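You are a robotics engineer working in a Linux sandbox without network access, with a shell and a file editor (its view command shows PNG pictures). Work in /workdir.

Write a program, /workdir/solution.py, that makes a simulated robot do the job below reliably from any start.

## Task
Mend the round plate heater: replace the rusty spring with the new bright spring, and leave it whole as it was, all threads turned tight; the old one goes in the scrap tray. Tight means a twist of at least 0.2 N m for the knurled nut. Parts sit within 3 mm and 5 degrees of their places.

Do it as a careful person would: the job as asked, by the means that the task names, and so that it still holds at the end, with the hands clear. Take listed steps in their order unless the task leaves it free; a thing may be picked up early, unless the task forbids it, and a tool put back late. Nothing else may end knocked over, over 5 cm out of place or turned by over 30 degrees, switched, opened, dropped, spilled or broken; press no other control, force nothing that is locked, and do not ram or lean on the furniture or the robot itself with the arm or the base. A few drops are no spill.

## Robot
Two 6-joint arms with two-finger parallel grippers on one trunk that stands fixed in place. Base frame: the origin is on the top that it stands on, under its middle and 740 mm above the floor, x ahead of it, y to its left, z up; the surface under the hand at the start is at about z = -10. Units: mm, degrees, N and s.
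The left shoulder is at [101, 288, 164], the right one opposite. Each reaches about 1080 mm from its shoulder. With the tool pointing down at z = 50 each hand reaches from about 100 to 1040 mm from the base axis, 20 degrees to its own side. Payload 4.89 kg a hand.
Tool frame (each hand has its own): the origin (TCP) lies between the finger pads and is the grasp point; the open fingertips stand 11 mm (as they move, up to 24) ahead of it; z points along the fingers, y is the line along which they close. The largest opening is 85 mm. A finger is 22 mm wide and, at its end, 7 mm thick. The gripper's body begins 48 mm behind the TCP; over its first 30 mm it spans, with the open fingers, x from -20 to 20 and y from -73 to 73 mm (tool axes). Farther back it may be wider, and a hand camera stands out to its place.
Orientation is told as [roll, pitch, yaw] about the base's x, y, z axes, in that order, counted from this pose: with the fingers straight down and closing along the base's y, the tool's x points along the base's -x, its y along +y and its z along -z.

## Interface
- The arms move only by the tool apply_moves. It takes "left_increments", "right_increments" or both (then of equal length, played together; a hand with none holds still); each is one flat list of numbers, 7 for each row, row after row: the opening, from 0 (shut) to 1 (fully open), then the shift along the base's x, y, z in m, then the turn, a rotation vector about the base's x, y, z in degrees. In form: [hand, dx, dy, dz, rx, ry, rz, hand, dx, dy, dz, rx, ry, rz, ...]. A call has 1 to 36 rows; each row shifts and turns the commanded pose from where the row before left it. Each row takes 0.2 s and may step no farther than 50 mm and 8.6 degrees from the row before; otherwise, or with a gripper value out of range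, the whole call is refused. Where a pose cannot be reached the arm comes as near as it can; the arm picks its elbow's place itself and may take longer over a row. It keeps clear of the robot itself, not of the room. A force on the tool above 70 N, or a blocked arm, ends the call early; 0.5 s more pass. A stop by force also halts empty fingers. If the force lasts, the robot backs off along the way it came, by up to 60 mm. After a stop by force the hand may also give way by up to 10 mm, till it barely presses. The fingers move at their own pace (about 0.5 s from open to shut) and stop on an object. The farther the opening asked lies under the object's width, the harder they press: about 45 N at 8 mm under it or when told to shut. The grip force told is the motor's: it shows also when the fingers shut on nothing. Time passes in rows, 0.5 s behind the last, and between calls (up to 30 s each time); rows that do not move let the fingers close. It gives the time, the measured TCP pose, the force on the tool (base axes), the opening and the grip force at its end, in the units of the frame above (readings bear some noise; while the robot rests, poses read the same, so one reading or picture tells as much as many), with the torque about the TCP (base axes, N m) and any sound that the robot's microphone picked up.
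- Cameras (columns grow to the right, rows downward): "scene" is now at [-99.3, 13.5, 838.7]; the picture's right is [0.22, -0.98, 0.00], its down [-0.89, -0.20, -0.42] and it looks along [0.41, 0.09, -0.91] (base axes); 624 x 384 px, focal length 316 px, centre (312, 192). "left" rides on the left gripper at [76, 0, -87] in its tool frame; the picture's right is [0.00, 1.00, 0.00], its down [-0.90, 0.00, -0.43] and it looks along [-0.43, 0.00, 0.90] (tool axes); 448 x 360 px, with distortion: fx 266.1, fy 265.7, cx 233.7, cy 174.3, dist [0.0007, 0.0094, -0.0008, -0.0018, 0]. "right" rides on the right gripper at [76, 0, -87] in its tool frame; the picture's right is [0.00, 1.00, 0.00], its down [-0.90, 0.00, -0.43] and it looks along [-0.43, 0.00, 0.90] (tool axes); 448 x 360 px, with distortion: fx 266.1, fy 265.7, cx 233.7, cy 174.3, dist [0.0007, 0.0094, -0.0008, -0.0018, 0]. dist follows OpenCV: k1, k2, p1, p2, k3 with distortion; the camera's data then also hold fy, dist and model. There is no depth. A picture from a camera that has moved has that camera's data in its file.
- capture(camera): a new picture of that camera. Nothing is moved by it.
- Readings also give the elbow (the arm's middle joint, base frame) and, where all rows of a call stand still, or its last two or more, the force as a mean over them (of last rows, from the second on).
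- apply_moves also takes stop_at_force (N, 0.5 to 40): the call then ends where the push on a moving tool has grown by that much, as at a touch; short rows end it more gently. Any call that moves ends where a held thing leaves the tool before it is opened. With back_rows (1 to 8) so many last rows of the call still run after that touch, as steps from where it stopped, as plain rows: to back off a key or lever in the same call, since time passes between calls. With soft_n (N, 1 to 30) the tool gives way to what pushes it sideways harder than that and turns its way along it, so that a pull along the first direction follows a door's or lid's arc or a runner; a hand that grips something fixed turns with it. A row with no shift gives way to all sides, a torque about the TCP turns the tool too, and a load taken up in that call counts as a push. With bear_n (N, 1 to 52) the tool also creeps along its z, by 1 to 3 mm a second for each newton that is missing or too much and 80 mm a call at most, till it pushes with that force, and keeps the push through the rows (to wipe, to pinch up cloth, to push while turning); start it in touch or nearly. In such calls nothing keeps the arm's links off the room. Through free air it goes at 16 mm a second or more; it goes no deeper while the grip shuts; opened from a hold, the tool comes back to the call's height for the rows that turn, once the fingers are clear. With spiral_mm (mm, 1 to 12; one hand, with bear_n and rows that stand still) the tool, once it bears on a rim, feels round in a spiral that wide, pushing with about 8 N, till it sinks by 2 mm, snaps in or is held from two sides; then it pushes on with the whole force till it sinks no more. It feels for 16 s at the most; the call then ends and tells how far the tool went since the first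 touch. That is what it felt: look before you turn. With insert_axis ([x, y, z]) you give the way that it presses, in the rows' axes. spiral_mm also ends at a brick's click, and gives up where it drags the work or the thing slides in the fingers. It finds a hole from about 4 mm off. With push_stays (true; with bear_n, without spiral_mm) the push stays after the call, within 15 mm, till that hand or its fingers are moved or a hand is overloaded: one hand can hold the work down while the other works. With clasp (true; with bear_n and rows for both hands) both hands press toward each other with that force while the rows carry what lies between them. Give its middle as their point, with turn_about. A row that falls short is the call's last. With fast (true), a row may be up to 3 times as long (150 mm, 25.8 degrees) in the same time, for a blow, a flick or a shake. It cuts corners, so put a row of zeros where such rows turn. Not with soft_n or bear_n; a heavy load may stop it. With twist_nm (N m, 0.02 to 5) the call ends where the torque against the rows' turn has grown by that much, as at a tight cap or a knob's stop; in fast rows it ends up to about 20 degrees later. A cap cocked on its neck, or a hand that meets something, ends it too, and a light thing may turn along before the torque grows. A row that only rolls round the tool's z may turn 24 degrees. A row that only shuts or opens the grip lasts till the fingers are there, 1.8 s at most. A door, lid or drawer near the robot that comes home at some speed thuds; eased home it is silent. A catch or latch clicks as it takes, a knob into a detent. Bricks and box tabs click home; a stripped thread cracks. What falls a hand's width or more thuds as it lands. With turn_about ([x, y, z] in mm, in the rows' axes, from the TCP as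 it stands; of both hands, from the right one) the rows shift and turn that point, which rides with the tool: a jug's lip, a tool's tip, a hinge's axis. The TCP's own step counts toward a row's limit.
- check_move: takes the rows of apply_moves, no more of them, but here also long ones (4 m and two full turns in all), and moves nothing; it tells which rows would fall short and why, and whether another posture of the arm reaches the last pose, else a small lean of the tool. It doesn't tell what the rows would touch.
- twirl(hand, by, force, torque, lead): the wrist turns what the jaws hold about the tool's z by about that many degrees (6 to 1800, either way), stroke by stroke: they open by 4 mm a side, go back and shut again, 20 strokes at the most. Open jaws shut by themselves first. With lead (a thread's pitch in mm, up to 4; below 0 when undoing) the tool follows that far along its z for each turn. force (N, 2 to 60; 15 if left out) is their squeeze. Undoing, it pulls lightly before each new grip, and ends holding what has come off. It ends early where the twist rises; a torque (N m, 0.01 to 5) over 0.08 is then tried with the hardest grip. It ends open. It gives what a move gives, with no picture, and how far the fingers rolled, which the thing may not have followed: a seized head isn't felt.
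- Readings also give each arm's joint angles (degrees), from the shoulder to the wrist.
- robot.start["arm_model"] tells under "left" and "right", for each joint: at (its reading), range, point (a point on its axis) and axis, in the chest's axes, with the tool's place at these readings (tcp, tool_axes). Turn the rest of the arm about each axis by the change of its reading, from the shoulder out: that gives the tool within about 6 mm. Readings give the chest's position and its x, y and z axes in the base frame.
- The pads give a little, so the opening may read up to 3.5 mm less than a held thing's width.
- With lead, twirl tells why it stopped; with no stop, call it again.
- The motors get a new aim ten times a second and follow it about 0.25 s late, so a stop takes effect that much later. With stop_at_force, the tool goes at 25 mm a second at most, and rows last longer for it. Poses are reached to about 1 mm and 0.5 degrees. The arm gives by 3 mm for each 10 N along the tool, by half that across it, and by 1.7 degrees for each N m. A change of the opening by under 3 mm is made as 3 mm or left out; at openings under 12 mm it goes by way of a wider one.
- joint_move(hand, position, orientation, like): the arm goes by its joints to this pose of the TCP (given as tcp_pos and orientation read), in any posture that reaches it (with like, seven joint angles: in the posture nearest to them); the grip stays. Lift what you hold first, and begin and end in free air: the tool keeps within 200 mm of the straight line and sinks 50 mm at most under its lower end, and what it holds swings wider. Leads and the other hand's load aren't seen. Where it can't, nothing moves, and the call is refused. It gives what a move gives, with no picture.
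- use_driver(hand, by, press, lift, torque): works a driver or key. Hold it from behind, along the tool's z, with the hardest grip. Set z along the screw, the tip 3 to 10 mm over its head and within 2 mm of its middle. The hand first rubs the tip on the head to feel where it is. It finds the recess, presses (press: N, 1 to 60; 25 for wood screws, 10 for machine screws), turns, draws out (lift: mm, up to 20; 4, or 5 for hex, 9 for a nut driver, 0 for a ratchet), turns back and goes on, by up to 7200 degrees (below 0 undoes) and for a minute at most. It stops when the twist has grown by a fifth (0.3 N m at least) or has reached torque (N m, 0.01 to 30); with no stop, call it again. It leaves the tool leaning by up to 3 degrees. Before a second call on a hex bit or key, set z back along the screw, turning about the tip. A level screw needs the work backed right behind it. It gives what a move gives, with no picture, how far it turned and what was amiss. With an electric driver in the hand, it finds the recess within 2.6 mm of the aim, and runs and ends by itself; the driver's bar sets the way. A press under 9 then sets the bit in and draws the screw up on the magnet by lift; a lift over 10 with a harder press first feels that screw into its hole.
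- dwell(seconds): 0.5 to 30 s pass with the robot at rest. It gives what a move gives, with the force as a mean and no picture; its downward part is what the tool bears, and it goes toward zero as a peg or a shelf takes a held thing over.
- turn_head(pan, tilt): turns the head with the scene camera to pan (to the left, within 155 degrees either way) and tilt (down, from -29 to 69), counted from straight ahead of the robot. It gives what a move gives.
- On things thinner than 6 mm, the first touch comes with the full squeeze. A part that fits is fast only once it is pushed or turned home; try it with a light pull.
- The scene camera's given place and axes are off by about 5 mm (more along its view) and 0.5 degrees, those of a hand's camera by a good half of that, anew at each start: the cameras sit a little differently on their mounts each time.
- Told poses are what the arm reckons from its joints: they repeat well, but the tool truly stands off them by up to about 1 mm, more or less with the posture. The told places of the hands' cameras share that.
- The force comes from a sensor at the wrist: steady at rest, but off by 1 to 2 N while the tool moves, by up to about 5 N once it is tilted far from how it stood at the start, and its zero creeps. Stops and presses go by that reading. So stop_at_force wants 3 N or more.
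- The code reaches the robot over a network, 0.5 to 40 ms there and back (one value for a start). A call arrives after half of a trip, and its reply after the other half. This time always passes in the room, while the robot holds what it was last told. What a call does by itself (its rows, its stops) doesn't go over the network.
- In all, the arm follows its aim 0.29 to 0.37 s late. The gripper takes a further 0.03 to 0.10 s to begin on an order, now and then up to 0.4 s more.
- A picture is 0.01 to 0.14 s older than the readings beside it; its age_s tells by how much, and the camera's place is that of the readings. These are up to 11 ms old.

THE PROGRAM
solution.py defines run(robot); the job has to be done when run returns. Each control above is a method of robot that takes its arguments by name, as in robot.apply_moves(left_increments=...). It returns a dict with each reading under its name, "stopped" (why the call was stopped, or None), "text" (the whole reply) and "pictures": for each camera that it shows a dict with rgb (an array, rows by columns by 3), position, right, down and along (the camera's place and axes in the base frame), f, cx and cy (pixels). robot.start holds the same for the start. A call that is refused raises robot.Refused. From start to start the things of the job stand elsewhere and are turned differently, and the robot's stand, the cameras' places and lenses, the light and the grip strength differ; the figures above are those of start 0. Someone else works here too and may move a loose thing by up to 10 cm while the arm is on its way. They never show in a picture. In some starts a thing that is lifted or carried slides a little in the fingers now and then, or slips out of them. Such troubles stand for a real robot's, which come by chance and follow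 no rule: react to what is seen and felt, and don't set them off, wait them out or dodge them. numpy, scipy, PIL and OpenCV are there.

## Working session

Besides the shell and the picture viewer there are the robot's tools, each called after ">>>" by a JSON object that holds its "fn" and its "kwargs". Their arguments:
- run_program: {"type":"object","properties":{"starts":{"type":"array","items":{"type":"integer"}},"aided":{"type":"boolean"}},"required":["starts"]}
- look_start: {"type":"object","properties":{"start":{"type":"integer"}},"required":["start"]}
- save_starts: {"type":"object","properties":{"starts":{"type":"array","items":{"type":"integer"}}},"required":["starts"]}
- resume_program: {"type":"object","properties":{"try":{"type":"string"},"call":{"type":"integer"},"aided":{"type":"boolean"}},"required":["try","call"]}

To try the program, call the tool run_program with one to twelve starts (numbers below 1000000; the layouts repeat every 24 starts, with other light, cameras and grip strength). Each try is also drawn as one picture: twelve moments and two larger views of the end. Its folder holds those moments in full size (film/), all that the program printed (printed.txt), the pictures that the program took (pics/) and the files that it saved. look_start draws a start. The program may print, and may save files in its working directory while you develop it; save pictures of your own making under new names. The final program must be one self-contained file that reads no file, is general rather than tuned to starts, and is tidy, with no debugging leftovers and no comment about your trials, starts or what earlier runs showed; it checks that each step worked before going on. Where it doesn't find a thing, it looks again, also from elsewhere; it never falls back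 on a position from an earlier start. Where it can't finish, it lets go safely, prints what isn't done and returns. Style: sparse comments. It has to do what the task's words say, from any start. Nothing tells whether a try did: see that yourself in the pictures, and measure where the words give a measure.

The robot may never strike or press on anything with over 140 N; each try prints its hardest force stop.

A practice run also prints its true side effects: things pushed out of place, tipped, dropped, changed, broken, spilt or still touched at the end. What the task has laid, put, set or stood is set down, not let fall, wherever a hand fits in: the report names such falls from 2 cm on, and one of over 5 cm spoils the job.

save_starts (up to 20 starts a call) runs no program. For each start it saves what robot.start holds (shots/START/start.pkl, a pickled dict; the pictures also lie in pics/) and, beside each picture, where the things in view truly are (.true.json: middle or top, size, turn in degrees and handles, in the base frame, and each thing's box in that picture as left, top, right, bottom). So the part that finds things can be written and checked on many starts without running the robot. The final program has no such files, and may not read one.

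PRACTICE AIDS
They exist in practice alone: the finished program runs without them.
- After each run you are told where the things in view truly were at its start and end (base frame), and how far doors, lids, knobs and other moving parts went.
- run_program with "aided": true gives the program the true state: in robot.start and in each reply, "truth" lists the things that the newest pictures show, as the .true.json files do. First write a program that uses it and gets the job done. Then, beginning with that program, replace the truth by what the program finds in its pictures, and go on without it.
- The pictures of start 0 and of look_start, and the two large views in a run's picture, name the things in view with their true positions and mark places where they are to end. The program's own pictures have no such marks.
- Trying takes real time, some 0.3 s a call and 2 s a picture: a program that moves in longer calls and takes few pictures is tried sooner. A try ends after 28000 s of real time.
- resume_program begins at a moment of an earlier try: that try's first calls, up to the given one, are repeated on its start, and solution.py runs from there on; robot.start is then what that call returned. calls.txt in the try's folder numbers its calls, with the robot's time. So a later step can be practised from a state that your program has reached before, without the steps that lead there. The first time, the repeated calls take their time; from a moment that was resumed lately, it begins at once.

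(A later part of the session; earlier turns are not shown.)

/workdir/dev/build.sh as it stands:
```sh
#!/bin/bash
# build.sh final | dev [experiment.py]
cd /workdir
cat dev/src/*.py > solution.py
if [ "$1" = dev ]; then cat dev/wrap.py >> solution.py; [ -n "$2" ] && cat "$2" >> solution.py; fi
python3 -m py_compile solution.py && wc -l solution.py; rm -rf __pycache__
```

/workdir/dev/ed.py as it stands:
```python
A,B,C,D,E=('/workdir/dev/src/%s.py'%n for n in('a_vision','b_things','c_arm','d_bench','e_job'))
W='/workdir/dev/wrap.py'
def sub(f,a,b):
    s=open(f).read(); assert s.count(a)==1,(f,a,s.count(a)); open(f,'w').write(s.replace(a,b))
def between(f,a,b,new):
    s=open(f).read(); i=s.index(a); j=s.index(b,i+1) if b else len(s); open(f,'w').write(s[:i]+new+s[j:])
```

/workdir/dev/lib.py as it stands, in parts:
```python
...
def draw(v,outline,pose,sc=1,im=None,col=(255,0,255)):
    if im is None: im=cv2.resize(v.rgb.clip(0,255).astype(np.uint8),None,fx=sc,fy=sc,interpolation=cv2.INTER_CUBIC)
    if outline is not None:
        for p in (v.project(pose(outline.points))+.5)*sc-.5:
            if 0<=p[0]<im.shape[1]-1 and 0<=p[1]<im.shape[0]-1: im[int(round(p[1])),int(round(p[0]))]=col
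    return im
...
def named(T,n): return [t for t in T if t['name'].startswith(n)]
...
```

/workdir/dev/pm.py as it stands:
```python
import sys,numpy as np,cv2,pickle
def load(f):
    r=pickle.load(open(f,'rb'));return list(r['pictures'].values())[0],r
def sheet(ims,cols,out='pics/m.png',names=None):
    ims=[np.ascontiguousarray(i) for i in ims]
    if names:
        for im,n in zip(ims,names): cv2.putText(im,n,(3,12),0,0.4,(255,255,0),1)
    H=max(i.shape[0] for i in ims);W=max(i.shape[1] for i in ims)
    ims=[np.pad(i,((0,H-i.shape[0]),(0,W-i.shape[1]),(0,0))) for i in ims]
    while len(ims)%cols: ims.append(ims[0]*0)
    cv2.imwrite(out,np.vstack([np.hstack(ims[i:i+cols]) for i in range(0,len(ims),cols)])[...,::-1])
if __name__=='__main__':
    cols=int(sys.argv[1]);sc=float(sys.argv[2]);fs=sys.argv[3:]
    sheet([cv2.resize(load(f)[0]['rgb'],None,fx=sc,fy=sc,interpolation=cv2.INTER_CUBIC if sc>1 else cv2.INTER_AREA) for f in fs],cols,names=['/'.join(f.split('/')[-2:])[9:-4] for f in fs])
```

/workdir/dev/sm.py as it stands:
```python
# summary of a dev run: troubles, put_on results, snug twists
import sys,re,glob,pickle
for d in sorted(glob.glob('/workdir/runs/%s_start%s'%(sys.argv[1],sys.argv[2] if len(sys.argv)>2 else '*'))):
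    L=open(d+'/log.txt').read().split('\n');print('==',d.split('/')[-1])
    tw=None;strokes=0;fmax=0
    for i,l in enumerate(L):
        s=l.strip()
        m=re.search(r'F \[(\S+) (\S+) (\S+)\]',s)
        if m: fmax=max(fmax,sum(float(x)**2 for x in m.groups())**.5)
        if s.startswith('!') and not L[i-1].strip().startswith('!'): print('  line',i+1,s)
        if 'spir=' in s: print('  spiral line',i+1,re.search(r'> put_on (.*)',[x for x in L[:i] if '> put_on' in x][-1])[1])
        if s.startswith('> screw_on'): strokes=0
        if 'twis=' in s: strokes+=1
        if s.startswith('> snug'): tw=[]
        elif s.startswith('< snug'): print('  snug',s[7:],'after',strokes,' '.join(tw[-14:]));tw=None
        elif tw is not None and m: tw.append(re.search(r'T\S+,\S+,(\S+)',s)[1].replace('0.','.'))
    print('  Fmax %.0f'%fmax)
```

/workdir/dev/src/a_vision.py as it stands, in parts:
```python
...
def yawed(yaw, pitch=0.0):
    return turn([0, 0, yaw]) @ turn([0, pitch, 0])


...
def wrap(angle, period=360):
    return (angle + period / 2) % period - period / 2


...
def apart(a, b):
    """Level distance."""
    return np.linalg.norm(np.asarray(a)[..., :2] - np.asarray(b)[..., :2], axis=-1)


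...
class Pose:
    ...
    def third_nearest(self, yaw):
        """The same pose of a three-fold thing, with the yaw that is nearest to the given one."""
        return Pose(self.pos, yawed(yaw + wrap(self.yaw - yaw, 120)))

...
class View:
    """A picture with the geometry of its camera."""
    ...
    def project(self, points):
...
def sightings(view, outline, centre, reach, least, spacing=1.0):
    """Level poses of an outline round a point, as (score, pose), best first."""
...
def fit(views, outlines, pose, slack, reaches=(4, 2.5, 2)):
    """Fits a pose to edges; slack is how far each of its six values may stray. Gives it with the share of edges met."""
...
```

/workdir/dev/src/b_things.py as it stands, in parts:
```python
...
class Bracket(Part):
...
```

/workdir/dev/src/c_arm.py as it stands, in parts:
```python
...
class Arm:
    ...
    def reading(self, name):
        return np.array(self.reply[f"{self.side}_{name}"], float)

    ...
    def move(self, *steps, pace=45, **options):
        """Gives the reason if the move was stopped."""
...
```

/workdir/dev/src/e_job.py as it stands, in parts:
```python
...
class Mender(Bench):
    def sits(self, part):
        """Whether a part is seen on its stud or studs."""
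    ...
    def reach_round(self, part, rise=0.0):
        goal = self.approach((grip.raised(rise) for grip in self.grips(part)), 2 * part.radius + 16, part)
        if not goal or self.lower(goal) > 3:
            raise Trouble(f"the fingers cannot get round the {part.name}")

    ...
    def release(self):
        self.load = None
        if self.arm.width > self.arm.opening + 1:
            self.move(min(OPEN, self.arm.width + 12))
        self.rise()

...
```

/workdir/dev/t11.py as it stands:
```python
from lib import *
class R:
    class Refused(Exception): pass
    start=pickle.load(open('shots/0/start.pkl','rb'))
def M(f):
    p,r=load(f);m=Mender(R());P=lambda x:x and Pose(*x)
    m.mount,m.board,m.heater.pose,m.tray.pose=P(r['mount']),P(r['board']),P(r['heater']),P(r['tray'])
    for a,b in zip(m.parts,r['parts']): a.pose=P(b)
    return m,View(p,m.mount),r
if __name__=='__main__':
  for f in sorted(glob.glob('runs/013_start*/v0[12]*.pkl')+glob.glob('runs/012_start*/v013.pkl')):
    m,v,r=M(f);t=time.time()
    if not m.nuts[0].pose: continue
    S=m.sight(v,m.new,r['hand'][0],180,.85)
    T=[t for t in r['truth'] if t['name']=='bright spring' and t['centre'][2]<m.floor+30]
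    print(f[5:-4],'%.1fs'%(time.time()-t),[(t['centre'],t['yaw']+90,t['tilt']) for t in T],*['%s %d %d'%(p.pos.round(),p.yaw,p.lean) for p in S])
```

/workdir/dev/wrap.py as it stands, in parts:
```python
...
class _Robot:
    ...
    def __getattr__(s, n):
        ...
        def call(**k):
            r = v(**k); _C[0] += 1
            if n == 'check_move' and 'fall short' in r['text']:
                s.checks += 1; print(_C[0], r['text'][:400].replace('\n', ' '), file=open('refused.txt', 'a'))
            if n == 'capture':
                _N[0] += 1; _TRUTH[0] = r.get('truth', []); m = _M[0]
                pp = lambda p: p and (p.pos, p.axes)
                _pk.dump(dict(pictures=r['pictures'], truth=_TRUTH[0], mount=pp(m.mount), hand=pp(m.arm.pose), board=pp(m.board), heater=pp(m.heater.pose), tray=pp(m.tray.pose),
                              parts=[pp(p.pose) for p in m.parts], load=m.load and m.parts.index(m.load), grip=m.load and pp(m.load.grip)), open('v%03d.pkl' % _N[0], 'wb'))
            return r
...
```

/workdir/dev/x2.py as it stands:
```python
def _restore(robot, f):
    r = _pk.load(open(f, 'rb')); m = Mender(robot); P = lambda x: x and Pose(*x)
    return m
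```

```bash
cd /workdir && cat > dev/mkres.py <<'E'
# mkres.py vNNN.pkl -> prints code that restores a Mender from that snapshot
import sys,pickle
r=pickle.load(open(sys.argv[1],'rb'))
P=lambda x:'None' if not x else 'Pose(%s, np.array(%s))'%(x[0].tolist(),x[1].tolist())
print('def _restore(robot):\n    m = Mender(robot); _M[0] = m')
print('    m.mount, m.board, m.heater.pose, m.tray.pose = %s'%', '.join(P(r[k]) for k in('mount','board','heater','tray')))
print('    m.bias = %s'%(P(r['bias']) if r.get('bias') else 'Pose([0, 0, 0])'))
print('    for a, b in zip(m.parts, [%s]): a.pose = b'%', '.join(map(P,r['parts'])))
print('    m.green[:] = True\n    return m')
E
python3 dev/mkres.py runs/017_start0/v049.pkl > dev/x2.py; cat >> dev/x2.py <<'E'
def _experiment(robot):
    m = _restore(robot)
    for nut in m.nuts:
        m.sits(nut); m.reach_round(nut); m.move(0)
        a = m.arm.aim; out = []
        for k in range(1, 25):
            m.move(Pose(a.pos, yawed(a.yaw + k))); out.append('%.2f' % m.arm.reading('ft_torque')[2])
        print(*out); m.release()
E
cd dev; python3 - <<'X'
from ed import *
sub(W,"mount=pp(m.mount),","mount=pp(m.mount), bias=pp(m.bias),")
X
cd ..; dev/build.sh dev dev/x2.py
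```

```text
1099 solution.py
```

>>> {"fn": "resume_program", "kwargs": {"try": "017_start0", "call": 410, "aided": true}}

```text
start 0: the program ran to its end; ended at 842 s after 102 calls; force stops 0; side effects: none; picture: runs/018_start0/film.png
truly, at the start (base frame, mm): round plate heater middle [357.0, 126.0, 39.0], turned -93.0 degrees; bright spring middle [195.0, 55.0, 15.0], turned -30.0 degrees; bright spring middle [376.0, 80.0, 43.0], turned -93.0 degrees; bright spring middle [381.0, 170.0, 43.0], turned -93.0 degrees; spring bracket middle [339.0, 127.0, 78.0], turned -93.0 degrees; knurled nut middle [300.0, 130.0, 73.0], turned -93.0 degrees; knurled nut middle [376.0, 80.0, 73.0], turned -93.0 degrees; knurled nut middle [381.0, 170.0, 73.0], turned -93.0 degrees; rusty spring middle [300.0, 130.0, 43.0], turned -93.0 degrees; scrap tray top [171.0, -29.0, 3.0], turned -176.0 degrees; leaflet middle [618.0, 20.0, 123.0], turned -94.0 degrees; green project board middle [325.0, 13.0, 2.0], turned -92.0 degrees
truly, at the end (base frame, mm): round plate heater middle [354.0, 126.0, 39.0], turned -93.0 degrees; bright spring middle [297.0, 129.0, 43.0], turned -31.0 degrees; bright spring middle [373.0, 80.0, 43.0], turned -93.0 degrees; bright spring middle [378.0, 169.0, 43.0], turned -94.0 degrees; spring bracket middle [337.0, 127.0, 78.0], turned -93.0 degrees; knurled nut middle [298.0, 129.0, 73.0], turned 87.0 degrees; knurled nut middle [373.0, 80.0, 73.0], turned 88.0 degrees; knurled nut middle [378.0, 170.0, 73.0], turned 88.0 degrees; rusty spring middle [171.0, -29.0, 19.0], turned -93.0 degrees; scrap tray top [171.0, -29.0, 3.0], turned -176.0 degrees; green project board middle [324.0, 13.0, 2.0], turned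 -92.0 degrees; leaflet middle [618.0, 20.0, 123.0], turned -94.0 degrees; scrap tray middle [171.0, -29.0, 12.0], turned -176.0 degrees
-0.42 -0.18 -0.22 -0.36 -0.23 -0.30 -0.23 -0.29 -0.12 -0.17 -0.21 -0.20 -0.14 -0.17 -0.13 -0.11 -0.07 -0.08 -0.13 -0.11 -0.05 -0.07 -0.08 -0.08
-0.07 -0.19 -0.22 -0.30 -0.24 -0.28 -0.27 -0.14 -0.18 -0.21 -0.21 -0.15 -0.14 -0.10 -0.10 -0.04 -0.08 -0.09 -0.09 -0.06 -0.08 0.01 -0.07 -0.01
-0.07 -0.07 -0.10 -0.09 -0.04 -0.02 0.03 0.06 0.03 0.03 0.14 0.13 0.03 -0.08 -0.17 -0.23 -0.30 -0.26 -0.18 -0.30 -0.24 -0.26 -0.23 -0.22
real 312 s, 102 calls, 3 pictures, 0 refusals
```

>>> {"fn": "resume_program", "kwargs": {"try": "017_start0", "call": 49, "aided": true}}

```text
start 0: the program ran to its end; ended at 161 s after 102 calls; force stops 0; side effects: none; picture: runs/019_start0/film.png
truly, at the start (base frame, mm): round plate heater middle [357.0, 126.0, 39.0], turned -93.0 degrees; bright spring middle [195.0, 55.0, 15.0], turned -30.0 degrees; bright spring middle [376.0, 80.0, 43.0], turned -93.0 degrees; bright spring middle [381.0, 170.0, 43.0], turned -93.0 degrees; spring bracket middle [339.0, 127.0, 78.0], turned -93.0 degrees; knurled nut middle [300.0, 130.0, 73.0], turned -93.0 degrees; knurled nut middle [376.0, 80.0, 73.0], turned -93.0 degrees; knurled nut middle [381.0, 170.0, 73.0], turned -93.0 degrees; rusty spring middle [300.0, 130.0, 43.0], turned -93.0 degrees; scrap tray top [171.0, -29.0, 3.0], turned -176.0 degrees; leaflet middle [618.0, 20.0, 123.0], turned -94.0 degrees; green project board middle [325.0, 13.0, 2.0], turned -92.0 degrees
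truly, at the end (base frame, mm): round plate heater middle [357.0, 127.0, 39.0], turned -93.0 degrees; bright spring middle [195.0, 55.0, 15.0], turned -30.0 degrees; bright spring middle [376.0, 81.0, 43.0], turned -93.0 degrees; bright spring middle [380.0, 170.0, 43.0], turned -93.0 degrees; spring bracket middle [339.0, 127.0, 78.0], turned -93.0 degrees; knurled nut middle [300.0, 129.0, 73.0], turned -71.0 degrees; knurled nut middle [376.0, 81.0, 73.0], turned -70.0 degrees; knurled nut middle [380.0, 170.0, 73.0], turned -70.0 degrees; scrap tray top [171.0, -29.0, 3.0], turned -176.0 degrees; green project board middle [325.0, 13.0, 2.0], turned -92.0 degrees; leaflet middle [618.0, 20.0, 123.0], turned -94.0 degrees; scrap tray middle [171.0, -29.0, 12.0], turned -176.0 degrees
-0.18 -0.10 -0.17 -0.11 -0.12 -0.11 -0.07 -0.11 0.06 -0.12 0.05 -0.07 0.09 -0.04 -0.02 -0.05 -0.07 -0.04 0.02 -0.01 -0.04 0.02 0.00 -0.04
-0.15 -0.16 -0.11 -0.15 -0.05 -0.11 -0.05 -0.10 -0.02 -0.05 -0.10 -0.09 -0.05 -0.01 -0.01 -0.01 -0.07 -0.05 -0.04 -0.02 -0.01 -0.01 -0.01 0.00
-0.15 -0.09 -0.17 -0.10 -0.07 -0.01 -0.12 -0.06 -0.01 -0.09 -0.04 -0.05 -0.05 0.03 -0.02 0.01 0.03 0.05 -0.03 -0.04 -0.02 0.07 -0.04 -0.05
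real 315 s, 102 calls, 3 pictures, 0 refusals
```

```bash
cd /workdir && dev/build.sh dev
```

```text
1084 solution.py
```

>>> {"fn": "run_program", "kwargs": {"starts": [97,98,99,100,101,103,104,105,106,107,109,110], "aided": true}}

```text
start 97: the program ran to its end; ended at 756 s after 418 calls; force stops 0; side effects: none; picture: runs/020_start97/film.png
truly, at the start (base frame, mm): round plate heater middle [332.0, 71.0, 46.0], turned -117.0 degrees; bright spring middle [117.0, 67.0, 13.0], turned 18.0 degrees; bright spring middle [371.0, 102.0, 50.0], turned -117.0 degrees; spring bracket middle [316.0, 80.0, 85.0], turned -117.0 degrees; knurled nut middle [281.0, 98.0, 80.0], turned -117.0 degrees; knurled nut middle [330.0, 22.0, 80.0], turned -117.0 degrees; knurled nut middle [371.0, 102.0, 80.0], turned -117.0 degrees; scrap tray top [270.0, -117.0, 10.0], turned -90.0 degrees; leaflet middle [652.0, 15.0, 130.0], turned -90.0 degrees; scrap tray middle [270.0, -117.0, 18.0], turned -90.0 degrees; green project board middle [370.0, 73.0, 8.0], turned -90.0 degrees
truly, at the end (base frame, mm): round plate heater middle [331.0, 73.0, 46.0], turned -117.0 degrees; bright spring middle [329.0, 23.0, 50.0], turned -117.0 degrees; bright spring middle [371.0, 103.0, 50.0], turned -117.0 degrees; spring bracket middle [316.0, 81.0, 85.0], turned -117.0 degrees; knurled nut middle [281.0, 99.0, 80.0], turned 43.0 degrees; knurled nut middle [329.0, 23.0, 80.0], turned 83.0 degrees; knurled nut middle [371.0, 103.0, 80.0], turned 57.0 degrees; rusty spring middle [269.0, -116.0, 26.0], turned -129.0 degrees; scrap tray top [270.0, -117.0, 10.0], turned -90.0 degrees; box of coloured card middle [7.0, -730.0, 36.0], turned 180.0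 degrees
real 1449 s, 418 calls, 51 pictures, 0 refusals

start 98: the program ran to its end; ended at 752 s after 415 calls; force stops 0; side effects: none; picture: runs/020_start98/film.png
truly, at the start (base frame, mm): round plate heater middle [387.0, 28.0, 40.0], turned -137.0 degrees; bright spring middle [166.0, 36.0, 7.0], turned -133.0 degrees; spring bracket middle [375.0, 41.0, 79.0], turned -137.0 degrees; knurled nut middle [348.0, 69.0, 74.0], turned -137.0 degrees; knurled nut middle [369.0, -19.0, 74.0], turned -137.0 degrees; knurled nut middle [435.0, 43.0, 74.0], turned -137.0 degrees; scrap tray top [249.0, -149.0, 4.0], turned -30.0 degrees; leaflet middle [602.0, -155.0, 124.0], turned -104.0 degrees
truly, at the end (base frame, mm): round plate heater middle [386.0, 27.0, 40.0], turned -136.0 degrees; bright spring middle [368.0, -19.0, 44.0], turned -137.0 degrees; bright spring middle [433.0, 43.0, 44.0], turned -137.0 degrees; spring bracket middle [374.0, 40.0, 79.0], turned -136.0 degrees; knurled nut middle [347.0, 69.0, 74.0], turned 24.0 degrees; knurled nut middle [368.0, -19.0, 74.0], turned 38.0 degrees; knurled nut middle [433.0, 43.0, 74.0], turned 68.0 degrees; rusty spring middle [248.0, -150.0, 20.0], turned -145.0 degrees; scrap tray top [249.0, -150.0, 4.0], turned -30.0 degrees
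real 1499 s, 415 calls, 49 pictures, 0 refusals

start 99: the program ran to its end; ended at 749 s after 407 calls; force stops 0; side effects: none; picture: runs/020_start99/film.png
truly, at the start (base frame, mm): round plate heater middle [381.0, 79.0, 44.0], turned -103.0 degrees; bright spring middle [259.0, 85.0, 21.0], turned 151.0 degrees; bright spring middle [411.0, 118.0, 48.0], turned -103.0 degrees; spring bracket middle [363.0, 83.0, 83.0], turned -103.0 degrees; knurled nut middle [325.0, 92.0, 78.0], turned -103.0 degrees; knurled nut middle [391.0, 30.0, 78.0], turned -103.0 degrees; knurled nut middle [411.0, 118.0, 78.0], turned -103.0 degrees; scrap tray top [279.0, -65.0, 9.0], turned 11.0 degrees; leaflet middle [649.0, -3.0, 128.0], turned -95.0 degrees; green project board middle [355.0, 35.0, 7.0], turned -97.0 degrees; scrap tray middle [279.0, -65.0, 17.0], turned 11.0 degrees
truly, at the end (base frame, mm): round plate heater middle [380.0, 80.0, 44.0], turned -103.0 degrees; bright spring middle [390.0, 31.0, 48.0], turned -103.0 degrees; bright spring middle [411.0, 119.0, 48.0], turned -103.0 degrees; spring bracket middle [363.0, 84.0, 83.0], turned -103.0 degrees; knurled nut middle [325.0, 93.0, 78.0], turned 77.0 degrees; knurled nut middle [390.0, 31.0, 78.0], turned 53.0 degrees; knurled nut middle [411.0, 119.0, 78.0], turned 104.0 degrees; rusty spring middle [279.0, -65.0, 25.0], turned -103.0 degrees; scrap tray top [279.0, -65.0, 9.0], turned 11.0 degrees
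real 1478 s, 407 calls, 49 pictures, 0 refusals

start 100: the program ran to its end; ended at 758 s after 433 calls; force stops 0; side effects: none; picture: runs/020_start100/film.png
truly, at the start (base frame, mm): round plate heater middle [318.0, -34.0, 41.0], turned -51.0 degrees; bright spring middle [149.0, 49.0, 17.0], turned -65.0 degrees; bright spring middle [363.0, -56.0, 45.0], turned -51.0 degrees; spring bracket middle [304.0, -45.0, 80.0], turned -51.0 degrees; knurled nut middle [274.0, -69.0, 75.0], turned -51.0 degrees; knurled nut middle [363.0, -56.0, 75.0], turned -51.0 degrees; knurled nut middle [306.0, 15.0, 75.0], turned -51.0 degrees; scrap tray top [122.0, -108.0, 5.0], turned 113.0 degrees; leaflet middle [578.0, -21.0, 125.0], turned -79.0 degrees; green project board middle [280.0, -35.0, 4.0], turned -80.0 degrees
truly, at the end (base frame, mm): round plate heater middle [317.0, -31.0, 41.0], turned -51.0 degrees; bright spring middle [362.0, -53.0, 45.0], turned -51.0 degrees; bright spring middle [305.0, 17.0, 45.0], turned -51.0 degrees; spring bracket middle [303.0, -42.0, 80.0], turned -51.0 degrees; knurled nut middle [273.0, -67.0, 75.0], turned 124.0 degrees; knurled nut middle [362.0, -53.0, 75.0], turned 137.0 degrees; knurled nut middle [305.0, 17.0, 75.0], turned 130.0 degrees; rusty spring middle [121.0, -108.0, 21.0], turned -51.0 degrees; scrap tray top [122.0, -108.0, 5.0], turned 113.0 degrees; box of coloured card middle [82.0, -890.0, 31.0], turned -170.0 degrees
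real 1559 s, 433 calls, 49 pictures, 0 refusals

start 101: the program ran to its end; ended at 765 s after 428 calls; force stops 0; side effects: none; picture: runs/020_start101/film.png
truly, at the start (base frame, mm): round plate heater middle [265.0, 12.0, 42.0], turned -105.0 degrees; bright spring middle [176.0, 168.0, 18.0], turned -146.0 degrees; spring bracket middle [248.0, 17.0, 81.0], turned -105.0 degrees; knurled nut middle [210.0, 27.0, 76.0], turned -105.0 degrees; knurled nut middle [273.0, -37.0, 76.0], turned -105.0 degrees; knurled nut middle [297.0, 50.0, 76.0], turned -105.0 degrees; scrap tray top [190.0, -153.0, 6.0], turned -92.0 degrees; leaflet middle [574.0, 27.0, 126.0], turned -92.0 degrees; green project board middle [295.0, 34.0, 4.0], turned -92.0 degrees
truly, at the end (base frame, mm): round plate heater middle [264.0, 12.0, 42.0], turned -106.0 degrees; bright spring middle [273.0, -38.0, 46.0], turned -105.0 degrees; bright spring middle [297.0, 50.0, 46.0], turned -106.0 degrees; spring bracket middle [246.0, 18.0, 81.0], turned -106.0 degrees; knurled nut middle [210.0, 28.0, 76.0], turned 66.0 degrees; knurled nut middle [272.0, -37.0, 76.0], turned 54.0 degrees; knurled nut middle [297.0, 50.0, 76.0], turned 94.0 degrees; rusty spring middle [189.0, -153.0, 22.0], turned -105.0 degrees; scrap tray top [190.0, -153.0, 6.0], turned -92.0 degrees
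real 1576 s, 428 calls, 49 pictures, 0 refusals

start 103: the program ran to its end; ended at 889 s after 531 calls; force stops 0; side effects: none; picture: runs/020_start103/film.png
truly, at the start (base frame, mm): round plate heater middle [328.0, 77.0, 41.0], turned -88.0 degrees; bright spring middle [208.0, 130.0, 18.0], turned 72.0 degrees; spring bracket middle [310.0, 77.0, 81.0], turned -88.0 degrees; knurled nut middle [271.0, 76.0, 76.0], turned -88.0 degrees; knurled nut middle [351.0, 33.0, 76.0], turned -88.0 degrees; knurled nut middle [348.0, 123.0, 76.0], turned -88.0 degrees; scrap tray top [201.0, -126.0, 6.0], turned -93.0 degrees; leaflet middle [596.0, 39.0, 125.0], turned -92.0 degrees
truly, at the end (base frame, mm): round plate heater middle [327.0, 78.0, 41.0], turned -88.0 degrees; bright spring middle [350.0, 32.0, 46.0], turned -88.0 degrees; bright spring middle [347.0, 123.0, 46.0], turned -88.0 degrees; spring bracket middle [309.0, 76.0, 81.0], turned -88.0 degrees; knurled nut middle [270.0, 76.0, 76.0], turned 26.0 degrees; knurled nut middle [350.0, 34.0, 76.0], turned 91.0 degrees; knurled nut middle [347.0, 124.0, 76.0], turned -153.0 degrees; rusty spring middle [201.0, -126.0, 22.0], turned -88.0 degrees; scrap tray top [202.0, -126.0, 6.0], turned -93.0 degrees
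real 1685 s, 531 calls, 64 pictures, 0 refusals

start 104: the program ran to its end; ended at 732 s after 420 calls; force stops 0; side effects: none; picture: runs/020_start104/film.png
truly, at the start (base frame, mm): round plate heater middle [293.0, 84.0, 43.0], turned -101.0 degrees; bright spring middle [244.0, -13.0, 19.0], turned -5.0 degrees; bright spring middle [322.0, 124.0, 47.0], turned -101.0 degrees; spring bracket middle [275.0, 87.0, 82.0], turned -101.0 degrees; knurled nut middle [237.0, 95.0, 77.0], turned -101.0 degrees; knurled nut middle [305.0, 35.0, 77.0], turned -101.0 degrees; knurled nut middle [322.0, 124.0, 77.0], turned -101.0 degrees; scrap tray top [179.0, -131.0, 7.0], turned -104.0 degrees; leaflet middle [633.0, -18.0, 127.0], turned -99.0 degrees; green project board middle [321.0, 31.0, 6.0], turned -104.0 degrees
truly, at the end (base frame, mm): round plate heater middle [292.0, 85.0, 43.0], turned -102.0 degrees; bright spring middle [304.0, 36.0, 47.0], turned -102.0 degrees; bright spring middle [322.0, 125.0, 47.0], turned -102.0 degrees; spring bracket middle [275.0, 88.0, 82.0], turned -101.0 degrees; knurled nut middle [236.0, 96.0, 77.0], turned 57.0 degrees; knurled nut middle [304.0, 36.0, 77.0], turned 56.0 degrees; knurled nut middle [322.0, 125.0, 77.0], turned 81.0 degrees; rusty spring middle [179.0, -131.0, 23.0], turned -101.0 degrees; scrap tray top [179.0, -131.0, 7.0], turned -104.0 degrees
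real 1469 s, 420 calls, 49 pictures, 0 refusals

start 105: the program ran to its end; ended at 819 s after 509 calls; force stops 0; side effects: none; picture: runs/020_start105/film.png
truly, at the start (base frame, mm): round plate heater middle [319.0, 58.0, 42.0], turned -139.0 degrees; bright spring middle [81.0, 222.0, 10.0], turned -4.0 degrees; spring bracket middle [307.0, 72.0, 82.0], turned -139.0 degrees; knurled nut middle [282.0, 101.0, 77.0], turned -139.0 degrees; knurled nut middle [299.0, 12.0, 77.0], turned -139.0 degrees; knurled nut middle [367.0, 72.0, 77.0], turned -139.0 degrees; scrap tray top [189.0, -107.0, 7.0], turned -104.0 degrees; leaflet middle [604.0, -16.0, 126.0], turned -104.0 degrees; green project board middle [333.0, 53.0, 5.0], turned -104.0 degrees; scrap tray middle [189.0, -107.0, 15.0], turned -104.0 degrees
truly, at the end (base frame, mm): round plate heater middle [316.0, 60.0, 42.0], turned -141.0 degrees; bright spring middle [294.0, 16.0, 47.0], turned -141.0 degrees; bright spring middle [364.0, 72.0, 47.0], turned -141.0 degrees; spring bracket middle [304.0, 74.0, 82.0], turned -141.0 degrees; knurled nut middle [281.0, 105.0, 77.0], turned 41.0 degrees; knurled nut middle [294.0, 16.0, 77.0], turned 17.0 degrees; knurled nut middle [365.0, 72.0, 77.0], turned 48.0 degrees; rusty spring middle [189.0, -107.0, 23.0], turned -136.0 degrees; scrap tray top [189.0, -107.0, 7.0], turned -104.0 degrees
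real 1544 s, 509 calls, 57 pictures, 54 refusals

start 106: the program ran to its end; ended at 751 s after 407 calls; force stops 0; side effects: none; picture: runs/020_start106/film.png
truly, at the start (base frame, mm): round plate heater middle [338.0, 34.0, 39.0], turned -72.0 degrees; bright spring middle [220.0, 146.0, 15.0], turned 35.0 degrees; bright spring middle [372.0, -3.0, 43.0], turned -72.0 degrees; spring bracket middle [321.0, 28.0, 78.0], turned -72.0 degrees; knurled nut middle [284.0, 16.0, 73.0], turned -72.0 degrees; knurled nut middle [372.0, -3.0, 73.0], turned -72.0 degrees; knurled nut middle [345.0, 83.0, 73.0], turned -72.0 degrees; scrap tray top [211.0, -130.0, 3.0], turned -101.0 degrees; leaflet middle [635.0, 2.0, 123.0], turned -99.0 degrees; green project board middle [345.0, 38.0, 2.0], turned -101.0 degrees
truly, at the end (base frame, mm): round plate heater middle [338.0, 35.0, 39.0], turned -72.0 degrees; bright spring middle [371.0, 0.0, 43.0], turned -71.0 degrees; bright spring middle [344.0, 84.0, 43.0], turned -72.0 degrees; spring bracket middle [320.0, 29.0, 78.0], turned -72.0 degrees; knurled nut middle [283.0, 17.0, 73.0], turned 131.0 degrees; knurled nut middle [371.0, -1.0, 73.0], turned 89.0 degrees; knurled nut middle [344.0, 84.0, 73.0], turned 93.0 degrees; rusty spring middle [211.0, -130.0, 19.0], turned -72.0 degrees; scrap tray top [211.0, -130.0, 3.0], turned -101.0 degrees
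real 1471 s, 407 calls, 50 pictures, 0 refusals

start 107: the program ran to its end; ended at 539 s after 318 calls; force stops 0; side effects: none; picture: runs/020_start107/film.png
truly, at the start (base frame, mm): round plate heater middle [348.0, 88.0, 44.0], turned -128.0 degrees; bright spring middle [143.0, 177.0, 5.0], turned -104.0 degrees; bright spring middle [337.0, 39.0, 49.0], turned -128.0 degrees; spring bracket middle [333.0, 99.0, 84.0], turned -128.0 degrees; knurled nut middle [303.0, 123.0, 79.0], turned -128.0 degrees; knurled nut middle [337.0, 39.0, 79.0], turned -128.0 degrees; knurled nut middle [392.0, 111.0, 79.0], turned -128.0 degrees; scrap tray top [111.0, 95.0, 5.0], turned -106.0 degrees; leaflet middle [602.0, 26.0, 128.0], turned -102.0 degrees; green project board middle [318.0, 70.0, 7.0], turned -103.0 degrees
truly, at the end (base frame, mm): round plate heater middle [348.0, 88.0, 44.0], turned -128.0 degrees; bright spring middle [303.0, 122.0, 49.0], turned -11.0 degrees; bright spring middle [337.0, 39.0, 49.0], turned -128.0 degrees; spring bracket middle [334.0, 99.0, 84.0], turned -128.0 degrees; knurled nut middle [211.0, 119.0, 13.0], turned -11.0 degrees; knurled nut middle [315.0, -36.0, 13.0], turned 17.0 degrees; knurled nut middle [457.0, 153.0, 13.0], turned 22.0 degrees; rusty spring middle [106.0, 96.0, 20.0], turned -126.0 degrees; scrap tray top [111.0, 95.0, 5.0], turned -106.0 degrees
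Stopped because the fingers cannot get round the knurled nut. Not done: screw nut 1 tight; screw nut 2 tight; screw nut 3 tight.
real 945 s, 318 calls, 49 pictures, 0 refusals

start 109: the program ran to its end; ended at 750 s after 409 calls; force stops 0; side effects: none; picture: runs/020_start109/film.png
truly, at the start (base frame, mm): round plate heater middle [301.0, 41.0, 42.0], turned -106.0 degrees; bright spring middle [117.0, 87.0, 18.0], turned -128.0 degrees; spring bracket middle [284.0, 46.0, 81.0], turned -106.0 degrees; knurled nut middle [247.0, 57.0, 76.0], turned -106.0 degrees; knurled nut middle [309.0, -8.0, 76.0], turned -106.0 degrees; knurled nut middle [334.0, 78.0, 76.0], turned -106.0 degrees; scrap tray top [132.0, -59.0, 6.0], turned 88.0 degrees; leaflet middle [565.0, -34.0, 126.0], turned -94.0 degrees; green project board middle [270.0, 11.0, 5.0], turned -96.0 degrees
truly, at the end (base frame, mm): round plate heater middle [300.0, 42.0, 42.0], turned -106.0 degrees; bright spring middle [308.0, -7.0, 46.0], turned -106.0 degrees; bright spring middle [333.0, 79.0, 46.0], turned -106.0 degrees; spring bracket middle [283.0, 46.0, 81.0], turned -106.0 degrees; knurled nut middle [245.0, 58.0, 76.0], turned 123.0 degrees; knurled nut middle [308.0, -7.0, 76.0], turned 79.0 degrees; knurled nut middle [333.0, 79.0, 76.0], turned 65.0 degrees; rusty spring middle [131.0, -59.0, 22.0], turned -106.0 degrees; scrap tray top [132.0, -59.0, 6.0], turned 88.0 degrees
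real 1463 s, 409 calls, 49 pictures, 0 refusals

start 110: the program ran to its end; ended at 743 s after 409 calls; force stops 0; side effects: none; picture: runs/020_start110/film.png
truly, at the start (base frame, mm): round plate heater middle [363.0, 90.0, 42.0], turned -65.0 degrees; bright spring middle [128.0, 133.0, 9.0], turned -76.0 degrees; bright spring middle [401.0, 58.0, 46.0], turned -65.0 degrees; spring bracket middle [346.0, 83.0, 81.0], turned -65.0 degrees; knurled nut middle [311.0, 66.0, 76.0], turned -65.0 degrees; knurled nut middle [401.0, 58.0, 76.0], turned -65.0 degrees; knurled nut middle [363.0, 140.0, 76.0], turned -65.0 degrees; scrap tray top [190.0, -118.0, 6.0], turned -99.0 degrees; leaflet middle [603.0, 39.0, 126.0], turned -99.0 degrees; green project board middle [317.0, 54.0, 5.0], turned -99.0 degrees; scrap tray middle [190.0, -118.0, 15.0], turned -99.0 degrees
truly, at the end (base frame, mm): round plate heater middle [361.0, 93.0, 42.0], turned -65.0 degrees; bright spring middle [399.0, 61.0, 46.0], turned -65.0 degrees; bright spring middle [361.0, 143.0, 46.0], turned -65.0 degrees; spring bracket middle [344.0, 84.0, 81.0], turned -65.0 degrees; knurled nut middle [309.0, 69.0, 76.0], turned 97.0 degrees; knurled nut middle [399.0, 61.0, 76.0], turned 93.0 degrees; knurled nut middle [361.0, 143.0, 76.0], turned 92.0 degrees; rusty spring middle [189.0, -118.0, 22.0], turned -65.0 degrees; scrap tray top [189.0, -118.0, 6.0], turned -99.0 degrees
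real 1465 s, 409 calls, 49 pictures, 0 refusals
```

```bash
cd /workdir && python3 dev/sm.py 020 | grep -v 'snug True after 7\|Fmax [0-6]$' | tr '\n' ';' | sed 's/;==/\n/g; s/  */ /g'; sed -n '/> screw_on/,$p' runs/020_start107/log.txt | grep -v '^ *>\|sightings\|< lower' | cut -c1-165 | head -42
```

```text
== 020_start100
 020_start101; spiral line 362 bracket
 020_start103; line 195 ! lower Trouble('the knurled nut is not in the fingers'); line 217 ! lift Trouble('the knurled nut is not in the fingers'); line 350 ! lift Trouble('the new spring is not in the fingers'); line 426 ! check_grip Trouble('the bracket has shifted in the fingers'); line 468 ! check_grip Trouble('the bracket has shifted in the fingers'); line 510 ! check_grip Trouble('the bracket has shifted in the fingers')
 020_start104
 020_start105; line 386 ! check_grip Trouble('the bracket has shifted in the fingers')
 020_start106; Fmax 8
 020_start107; line 421 ! lift Trouble('the knurled nut is not in the fingers'); line 438 ! lift Trouble('the fingers cannot get round the knurled nut'); line 455 ! lift Trouble('the fingers cannot get round the knurled nut'); line 472 ! lift Trouble('the fingers cannot get round the knurled nut'); line 489 ! lift Trouble('the fingers cannot get round the knurled nut')
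 020_start109
 020_start110; spiral line 362 bracket
 020_start97; line 346 ! lift Trouble('the bracket is not in the fingers')
 020_start98
 020_start99;  < sits False (220.1 81.9 12.5|-63.5) true [220.0, 82.0, 13.0] 42.0/0
    m#275 t490 (220.1 81.9 154.9|-37.7) 85 -> (220.0 82.7 155.2|-37.5) F [1.2 0.2 1.2] T-0.03,0.14,-0.02 w85.1 
    m#278 t492 (259.8 50.9 154.9|-37.7) 85 -> (260.0 51.3 155.1|-37.5) F [0.7 0.2 0.9] T-0.05,0.09,-0.03 w85.1 
    . fit [v40,v41]  [(219.9 81.9 12.8|0.0),1.00]
   < find  (219.9 81.9 12.8|0.0) true [220.0, 82.0, 13.0] 42.0/0
    m#281 t494 (219.9 81.9 154.9|-37.7) 42 -> (219.7 82.6 155.0|-37.5) F [1.1 0.0 1.0] T0.00,0.12,-0.03 w41.9 
     m#282 t499 (219.9 81.9 39.8|-37.7) pace=5 stop=4 -> (219.9 82.1 40.1|-37.5) F [0.8 0.5 0.8] T-0.09,0.08,-0.02 w41.9 
     m#283 t501 (219.9 81.9 31.8|-37.7) pace=2 stop=4 -> (220.0 82.3 32.2|-37.5) F [0.9 0.4 0.9] T-0.07,0.10,-0.01 w41.9 
    m#284 t503 0 -> (219.9 82.3 32.2|-37.5) F [1.0 0.4 1.3] T-0.05,0.12,-0.01 w25.6 
    m#285 t505 (219.9 81.9 52.8|-37.7) pace=5 stop=10 -> (219.7 82.4 53.0|-37.5) F [0.9 0.3 0.1] T-0.04,0.09,-0.03 w25.6 
    m#286 t506 (219.9 81.9 154.9|-37.7) pace=25 -> (219.6 82.3 153.2|-37.5) F [1.3 0.2 0.5] T-0.04,0.15,-0.04 w0.0 row 5 the held thing left the tool
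   ! lift Trouble('the knurled nut is not in the fingers')
  ! take Trouble('the knurled nut is not in the fingers')
 ! put_on Trouble('the knurled nut is not in the fingers')
! screw_on Trouble('the knurled nut is not in the fingers')
m#287 t507 (219.9 81.9 154.9|-37.7) pace=25 -> (219.6 82.3 154.6|-37.5) F [0.8 0.6 0.5] T-0.10,0.09,-0.03 w0.0 
  < sits False (219.7 82.1 133.8|0.0) true [220.0, 82.0, 13.0] 42.0/0
    m#289 t509 (219.7 82.1 154.9|-87.7) 85 -> (219.5 82.3 154.6|-87.5) F [1.1 0.7 0.7] T-0.12,0.12,-0.03 w85.1 
    m#292 t511 (213.7 68.7 154.9|-87.7) 85 -> (213.3 68.8 154.8|-87.5) F [1.1 0.5 0.8] T-0.09,0.14,-0.03 w85.1 
    . fit [v42,v43]  [(211.3 118.7 8.5|0.0),0.92]
   < find  (211.3 118.7 8.5|0.0) true [211.0, 119.0, 13.0] -11.0/180
   ! lift Trouble('the fingers cannot get round the knurled nut')
  ! take Trouble('the fingers cannot get round the knurled nut')
 ! put_on Trouble('the fingers cannot get round the knurled nut')
! screw_on Trouble('the fingers cannot get round the knurled nut')
m#294 t512 (213.7 68.7 154.9|-87.7) pace=25 -> (213.3 68.9 154.9|-87.5) F [1.0 0.9 0.9] T-0.14,0.11,-0.02 w85.1 
  < sits False (211.3 118.7 8.5|0.0) true [211.0, 119.0, 13.0] -11.0/180
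    m#296 t514 (211.3 118.7 154.9|-137.7) 85 -> (211.3 119.0 154.7|-137.7) F [0.8 0.4 0.8] T-0.06,0.08,-0.02 w85.1 
    m#299 t516 (175.0 85.8 154.9|-137.7) 85 -> (174.3 86.4 154.6|-137.6) F [0.9 0.7 0.5] T-0.09,0.10,-0.03 w85.1 
    . fit [v44,v45]  [(211.3 118.7 8.9|0.0),0.88]
   < find  (211.3 118.7 8.9|0.0) true [211.0, 119.0, 13.0] -11.0/180
   ! lift Trouble('the fingers cannot get round the knurled nut')
  ! take Trouble('the fingers cannot get round the knurled nut')
 ! put_on Trouble('the fingers cannot get round the knurled nut')
! screw_on Trouble('the fingers cannot get round the knurled nut')
m#301 t517 (175.0 85.8 154.9|-137.7) pace=25 -> (174.3 86.5 154.6|-137.6) F [1.0 0.9 0.8] T-0.13,0.11,-0.01 w85.1 
  < sits False (211.3 118.7 8.9|0.0) true [211.0, 119.0, 13.0] -11.0/180
    m#303 t519 (211.3 118.7 154.9|172.3) 85 -> (211.0 118.5 154.9|172.6) F [0.5 0.4 0.5] T-0.08,0.05,-0.02 w85.1 
    m#306 t521 (162.8 125.4 154.9|172.3) 85 -> (162.6 125.7 154.9|172.7) F [0.9 0.6 0.9] T-0.09,0.09,-0.01 w85.1 
    . fit [v46,v47]  [(211.2 118.7 8.5|0.0),0.88]
   < find  (211.2 118.7 8.5|0.0) true [211.0, 119.0, 13.0] -11.0/180
   ! lift Trouble('the fingers cannot get round the knurled nut')
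```

```bash
cd /workdir && cat > dev/crop.py <<'E'
# crop.py name size scale files... : crops round the truth of the nearest thing of that name
from lib import *
n,size,sc=sys.argv[1],int(sys.argv[2]),float(sys.argv[3]);ims=[];names=[]
for f in sys.argv[4:]:
    p,r=load(f);m=r.get('mount');v=View(p,m and Pose(*m))
    T=sorted(named(r['truth'],n),key=lambda t:apart(t['centre'],r['hand'][0]))
    if not T: continue
    im=cv2.getRectSubPix(np.ascontiguousarray(p['rgb']),(size,size),tuple(map(float,v.project(np.array(T[0]['centre'])))))
    ims.append(cv2.resize(im,None,fx=sc,fy=sc,interpolation=cv2.INTER_CUBIC));names.append(f[5:-4].replace('start','')+' t%s'%T[0]['tilt'])
sheet(ims,min(len(ims),max(1,int(1500/size/sc))),names=names)
E
python3 dev/crop.py knur 70 4 runs/020_start107/v04[0-4].pkl; sed -n '416,426p;460,468p;502,510p' runs/020_start103/log.txt | grep -v '^ *>\|< lower' | cut -c1-165;  sed -n '376,386p' runs/020_start105/log.txt | grep -v '^ *>\|< lower' | cut -c1-165
```

```text
   m#275 t472 (347.6 -121.8 151.7|2.0) pace=25 -> (347.4 -121.9 151.9|1.7) F [0.6 -1.0 -2.0] T0.16,0.10,0.02 w24.8 
  < lift  (347.3 -121.8 128.7|-178.0) grip (-0.1 0.0 -23.2|-179.7 L0.5)
 < take  (347.3 -121.8 128.7|-178.0)
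  m#277 t474 (347.6 -121.8 151.7|2.0) (338.1 77.7 151.7|1.9) -> (338.1 77.1 152.0|1.7 L0.4) F [0.1 -0.9 -1.6] T0.14,0.03,0.01 w24.8 
  . fit [v39]  [(323.6 77.8 1.7|-177.2),0.71]
 < check_heater v39 
  . sightings v39  [[0.51,(334.0 77.2 128.8|66.0)]]
  . fit [v39]  [(335.3 77.3 128.8|-174.7),0.43]
 ! check_grip Trouble('the bracket has shifted in the fingers')
 < take  (348.4 -121.7 128.4|-175.3 L0.7)
  m#300 t505 (348.4 -121.4 151.7|4.7) (338.1 78.3 151.7|2.1) -> (337.6 78.3 151.2|1.7) F [0.5 -0.8 -1.4] T0.12,0.07,0.01 w24.8 
  . fit [v42]  [(323.8 77.7 1.7|-177.2),0.68]
 < check_heater v42 
  . sightings v42  [[0.51,(333.8 78.3 127.5|63.0)]]
  . fit [v42]  [(334.6 77.8 127.5|-175.6),0.39]
 ! check_grip Trouble('the bracket has shifted in the fingers')
 < take  (348.5 -121.1 128.8|-171.7 L0.8)
  m#323 t539 (348.7 -120.8 151.7|8.3) (338.3 78.2 151.7|2.2) -> (338.1 78.1 151.4|2.2) F [0.8 -1.0 -1.7] T0.17,0.12,0.01 w24.8 
  . fit [v45]  [(323.8 77.6 1.7|-177.1),0.67]
 < check_heater v45 
  . sightings v45  [[0.61,(334.1 78.1 128.1|63.0)]]
  . fit [v45]  [(335.6 77.4 128.1|-177.1),0.56]
 ! check_grip Trouble('the bracket has shifted in the fingers')
   m#315 t471 (392.5 202.5 152.5|-48.7) pace=25 -> (392.1 202.6 153.3|-48.5) F [1.1 -1.0 -1.2] T0.14,0.16,0.01 w24.8 
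  < lift  (391.9 202.8 129.9|131.3 L0.5) grip (-0.3 0.0 -23.4|179.8 L0.7)
 < take  (391.9 202.8 129.9|131.3 L0.5)
  m#317 t473 (392.5 202.5 152.5|-48.7) (325.5 50.7 152.5|-48.7) -> (325.3 51.0 153.0|-48.5) F [1.5 -0.6 -0.8] T0.08,0.23,0.02 w24.8 
  . fit [v38]  [(315.9 61.5 2.5|132.4),0.66]
 < check_heater v38 
  . sightings v38  [[0.59,(323.1 53.2 129.6|9.0)]]
  . fit [v38]  [(323.2 53.2 129.6|129.6),0.43]
 ! check_grip Trouble('the bracket has shifted in the fingers')
```

View /workdir/pics/m.png

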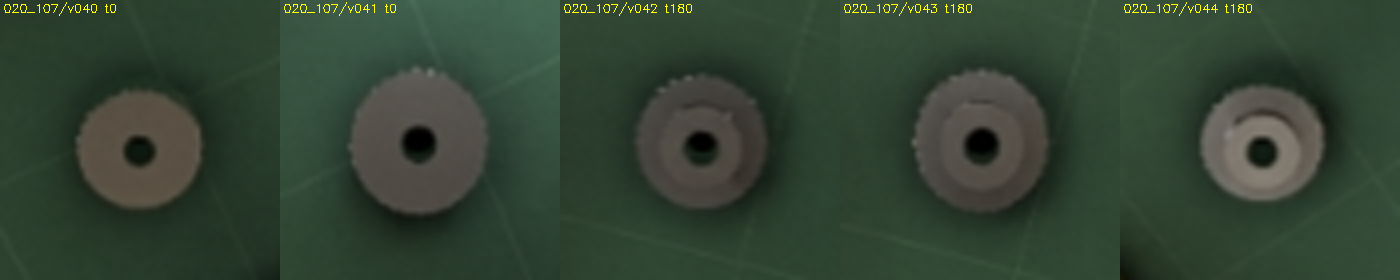

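```bash
cd /workdir && cat > dev/t13.py <<'E'
from t11 import *
ims=[];names=[]
for d in sorted(glob.glob('runs/020_*')+glob.glob('runs/017_*')):
    for f in sorted(glob.glob(d+'/v0[3-4]*.pkl')):
        r=pickle.load(open(f,'rb'))
        if r['load']!=3: continue
        m,v,r=M(f);t=named(r['truth'],'spring b')[0]
        hand=Pose(*r['hand']);exp=hand*Pose(*r['grip'])
        true=Pose(np.array(t['centre'])-yawed(t['yaw']-90)[:,0]*12.7,yawed(t['yaw']-90))
        seen=sightings(v,Bracket.outlines[0],exp.pos,8,.21,2)
        pose,sh=fit([v],Bracket.outlines,seen[0][1].third_nearest(exp.yaw),(2,2,0,0,0,5))
        p2,sh2=fit([v],Bracket.outlines,seen[0][1].third_nearest(exp.yaw),(2,2,4,3,3,5),(8,4,2.5,2))
        e=lambda p:np.r_[(p.pos-exp.pos)@hand.axes,wrap(p.yaw-exp.yaw,120)].round(1)
        print(f[14:-4],'true',e(true),t['tilt'],'fit',e(pose),'%.2f'%sh,'fit6',e(p2),'%.1f %.2f'%(p2.lean,sh2))
        if '103' in f or '105' in f or '110' in f:
            im=None
            for o in Bracket.outlines: im=draw(v,o,exp,1.5,im)
            ims.append(im[130:,70:-50]);names.append(f[14:-4])
sheet(ims[:1]+ims[-3:-2]+ims[-1:],3,names=names[:1]+names[-3:-2]+names[-1:])
E
python3 dev/t13.py
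```

```text
0/v033 true [ 0.3  0.3 -3.2  0. ] 0 fit [-1.9  0.2 -0.   0.1] 0.51 fit6 [-0.2  0.2 -2.2  0. ] 0.3 0.74
12/v035 true [-0.2  0.2 -2.5 -0.1] 0 fit [-0.9 -0.2  0.  -0.3] 0.58 fit6 [-0.  -0.2 -1.2 -0.3] 0.4 0.68
17/v035 true [ 0.3 -0.8 -2.3 -0.4] 0 fit [-1.1 -0.   0.   0.1] 0.62 fit6 [-0.3 -0.  -1.1  0.1] 0.3 0.74
6/v035 true [-0.2 -0.1 -3.4  0.2] 0 fit [-1.   0.   0.  -0.1] 0.57 fit6 [ 0.   0.  -1.5  0. ] 0.4 0.73
100/v033 true [ 0.5  0.3 -2.7 -0.1] 0 fit [-0.8  0.2  0.  -0. ] 0.59 fit6 [-0.1  0.3 -1.  -0. ] 0.5 0.70
101/v033 true [-0.2 -0.3 -3.1 -0.5] 0 fit [-1.6 -0.2 -0.  -0.2] 0.56 fit6 [-0.2 -0.2 -1.8 -0. ] 0.3 0.73
103/v039 true [-0.4 -0.1 -3.8  3. ] 0 fit [-2.7  0.2  0.   3.3] 0.43 fit6 [-0.4 -0.1 -2.6  2.8] 0.1 0.76
103/v042 true [-0.2 -0.1 -4.5  3.3] 0 fit [-3.2 -0.4  0.   2.6] 0.39 fit6 [-0.7 -0.3 -3.   2.9] 0.1 0.75
103/v045 true [-1.5 -0.3 -2.1  0.4] 0 fit [-2.6 -0.6  0.   0.3] 0.56 fit6 [-1.6 -0.5 -1.3  0.3] 0.5 0.76
103/v048 true [-0.6  0.1 -3.1 -0.3] 0 fit [-1.9 -0.5  0.  -0.1] 0.62 fit6 [-1.2 -0.5 -1.1 -0. ] 0.1 0.74
104/v033 true [-0.5  0.1 -2.9 -0.6] 0 fit [-1.9 -0.1 -0.  -0.2] 0.48 fit6 [-0.5 -0.1 -1.8 -0.2] 0.2 0.70
105/v038 true [-0.   0.1 -3.6 -1.3] 0 fit [-2.7 -0.1  0.  -1.7] 0.43 fit6 [-0.3 -0.1 -2.8 -1.6] 0.2 0.72
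105/v041 true [-0.5  0.1 -2.1  0.5] 0 fit [-1.7  0.   0.   0.2] 0.60 fit6 [-0.7  0.1 -1.1  0.4] 0.4 0.72
106/v034 true [-0.6 -0.2 -3.1  0. ] 0 fit [-2.   0.1 -0.   0.2] 0.49 fit6 [-0.5  0.  -1.9 -0.1] 0.5 0.69
107/v038 true [-0.5  0.1 -3.3 -0.3] 0 fit [-1.8  0.   0.   0.3] 0.50 fit6 [-0.3 -0.  -1.8 -0. ] 0.1 0.71
109/v033 true [-0.1 -0.  -4.   0. ] 0 fit [-1.7  0.3 -0.   0.2] 0.46 fit6 [-0.   0.  -2.1 -0. ] 0.2 0.75
110/v033 true [ 0.3  0.1 -2.9 -0.2] 0 fit [-1.6  0.5  0.   0.2] 0.51 fit6 [-0.5  0.5 -1.6  0.2] 0.2 0.69
97/v035 true [-0.   0.4 -3.   0.2] 0 fit [-2.2  0.2  0.   0.2] 0.56 fit6 [-1.1  0.  -1.6  0.4] 0.2 0.68
98/v033 true [-0.3 -0.3 -3.5 -0.5] 0 fit [-1.9 -0.1 -0.  -0.1] 0.53 fit6 [-0.4 -0.  -2.   0. ] 0.4 0.76
99/v033 true [-0.4  0.4 -2.9 -0.1] 0 fit [-1.9  0.   0.  -0. ] 0.62 fit6 [-0.8 -0.  -1.5 -0.1] 0.2 0.74
```

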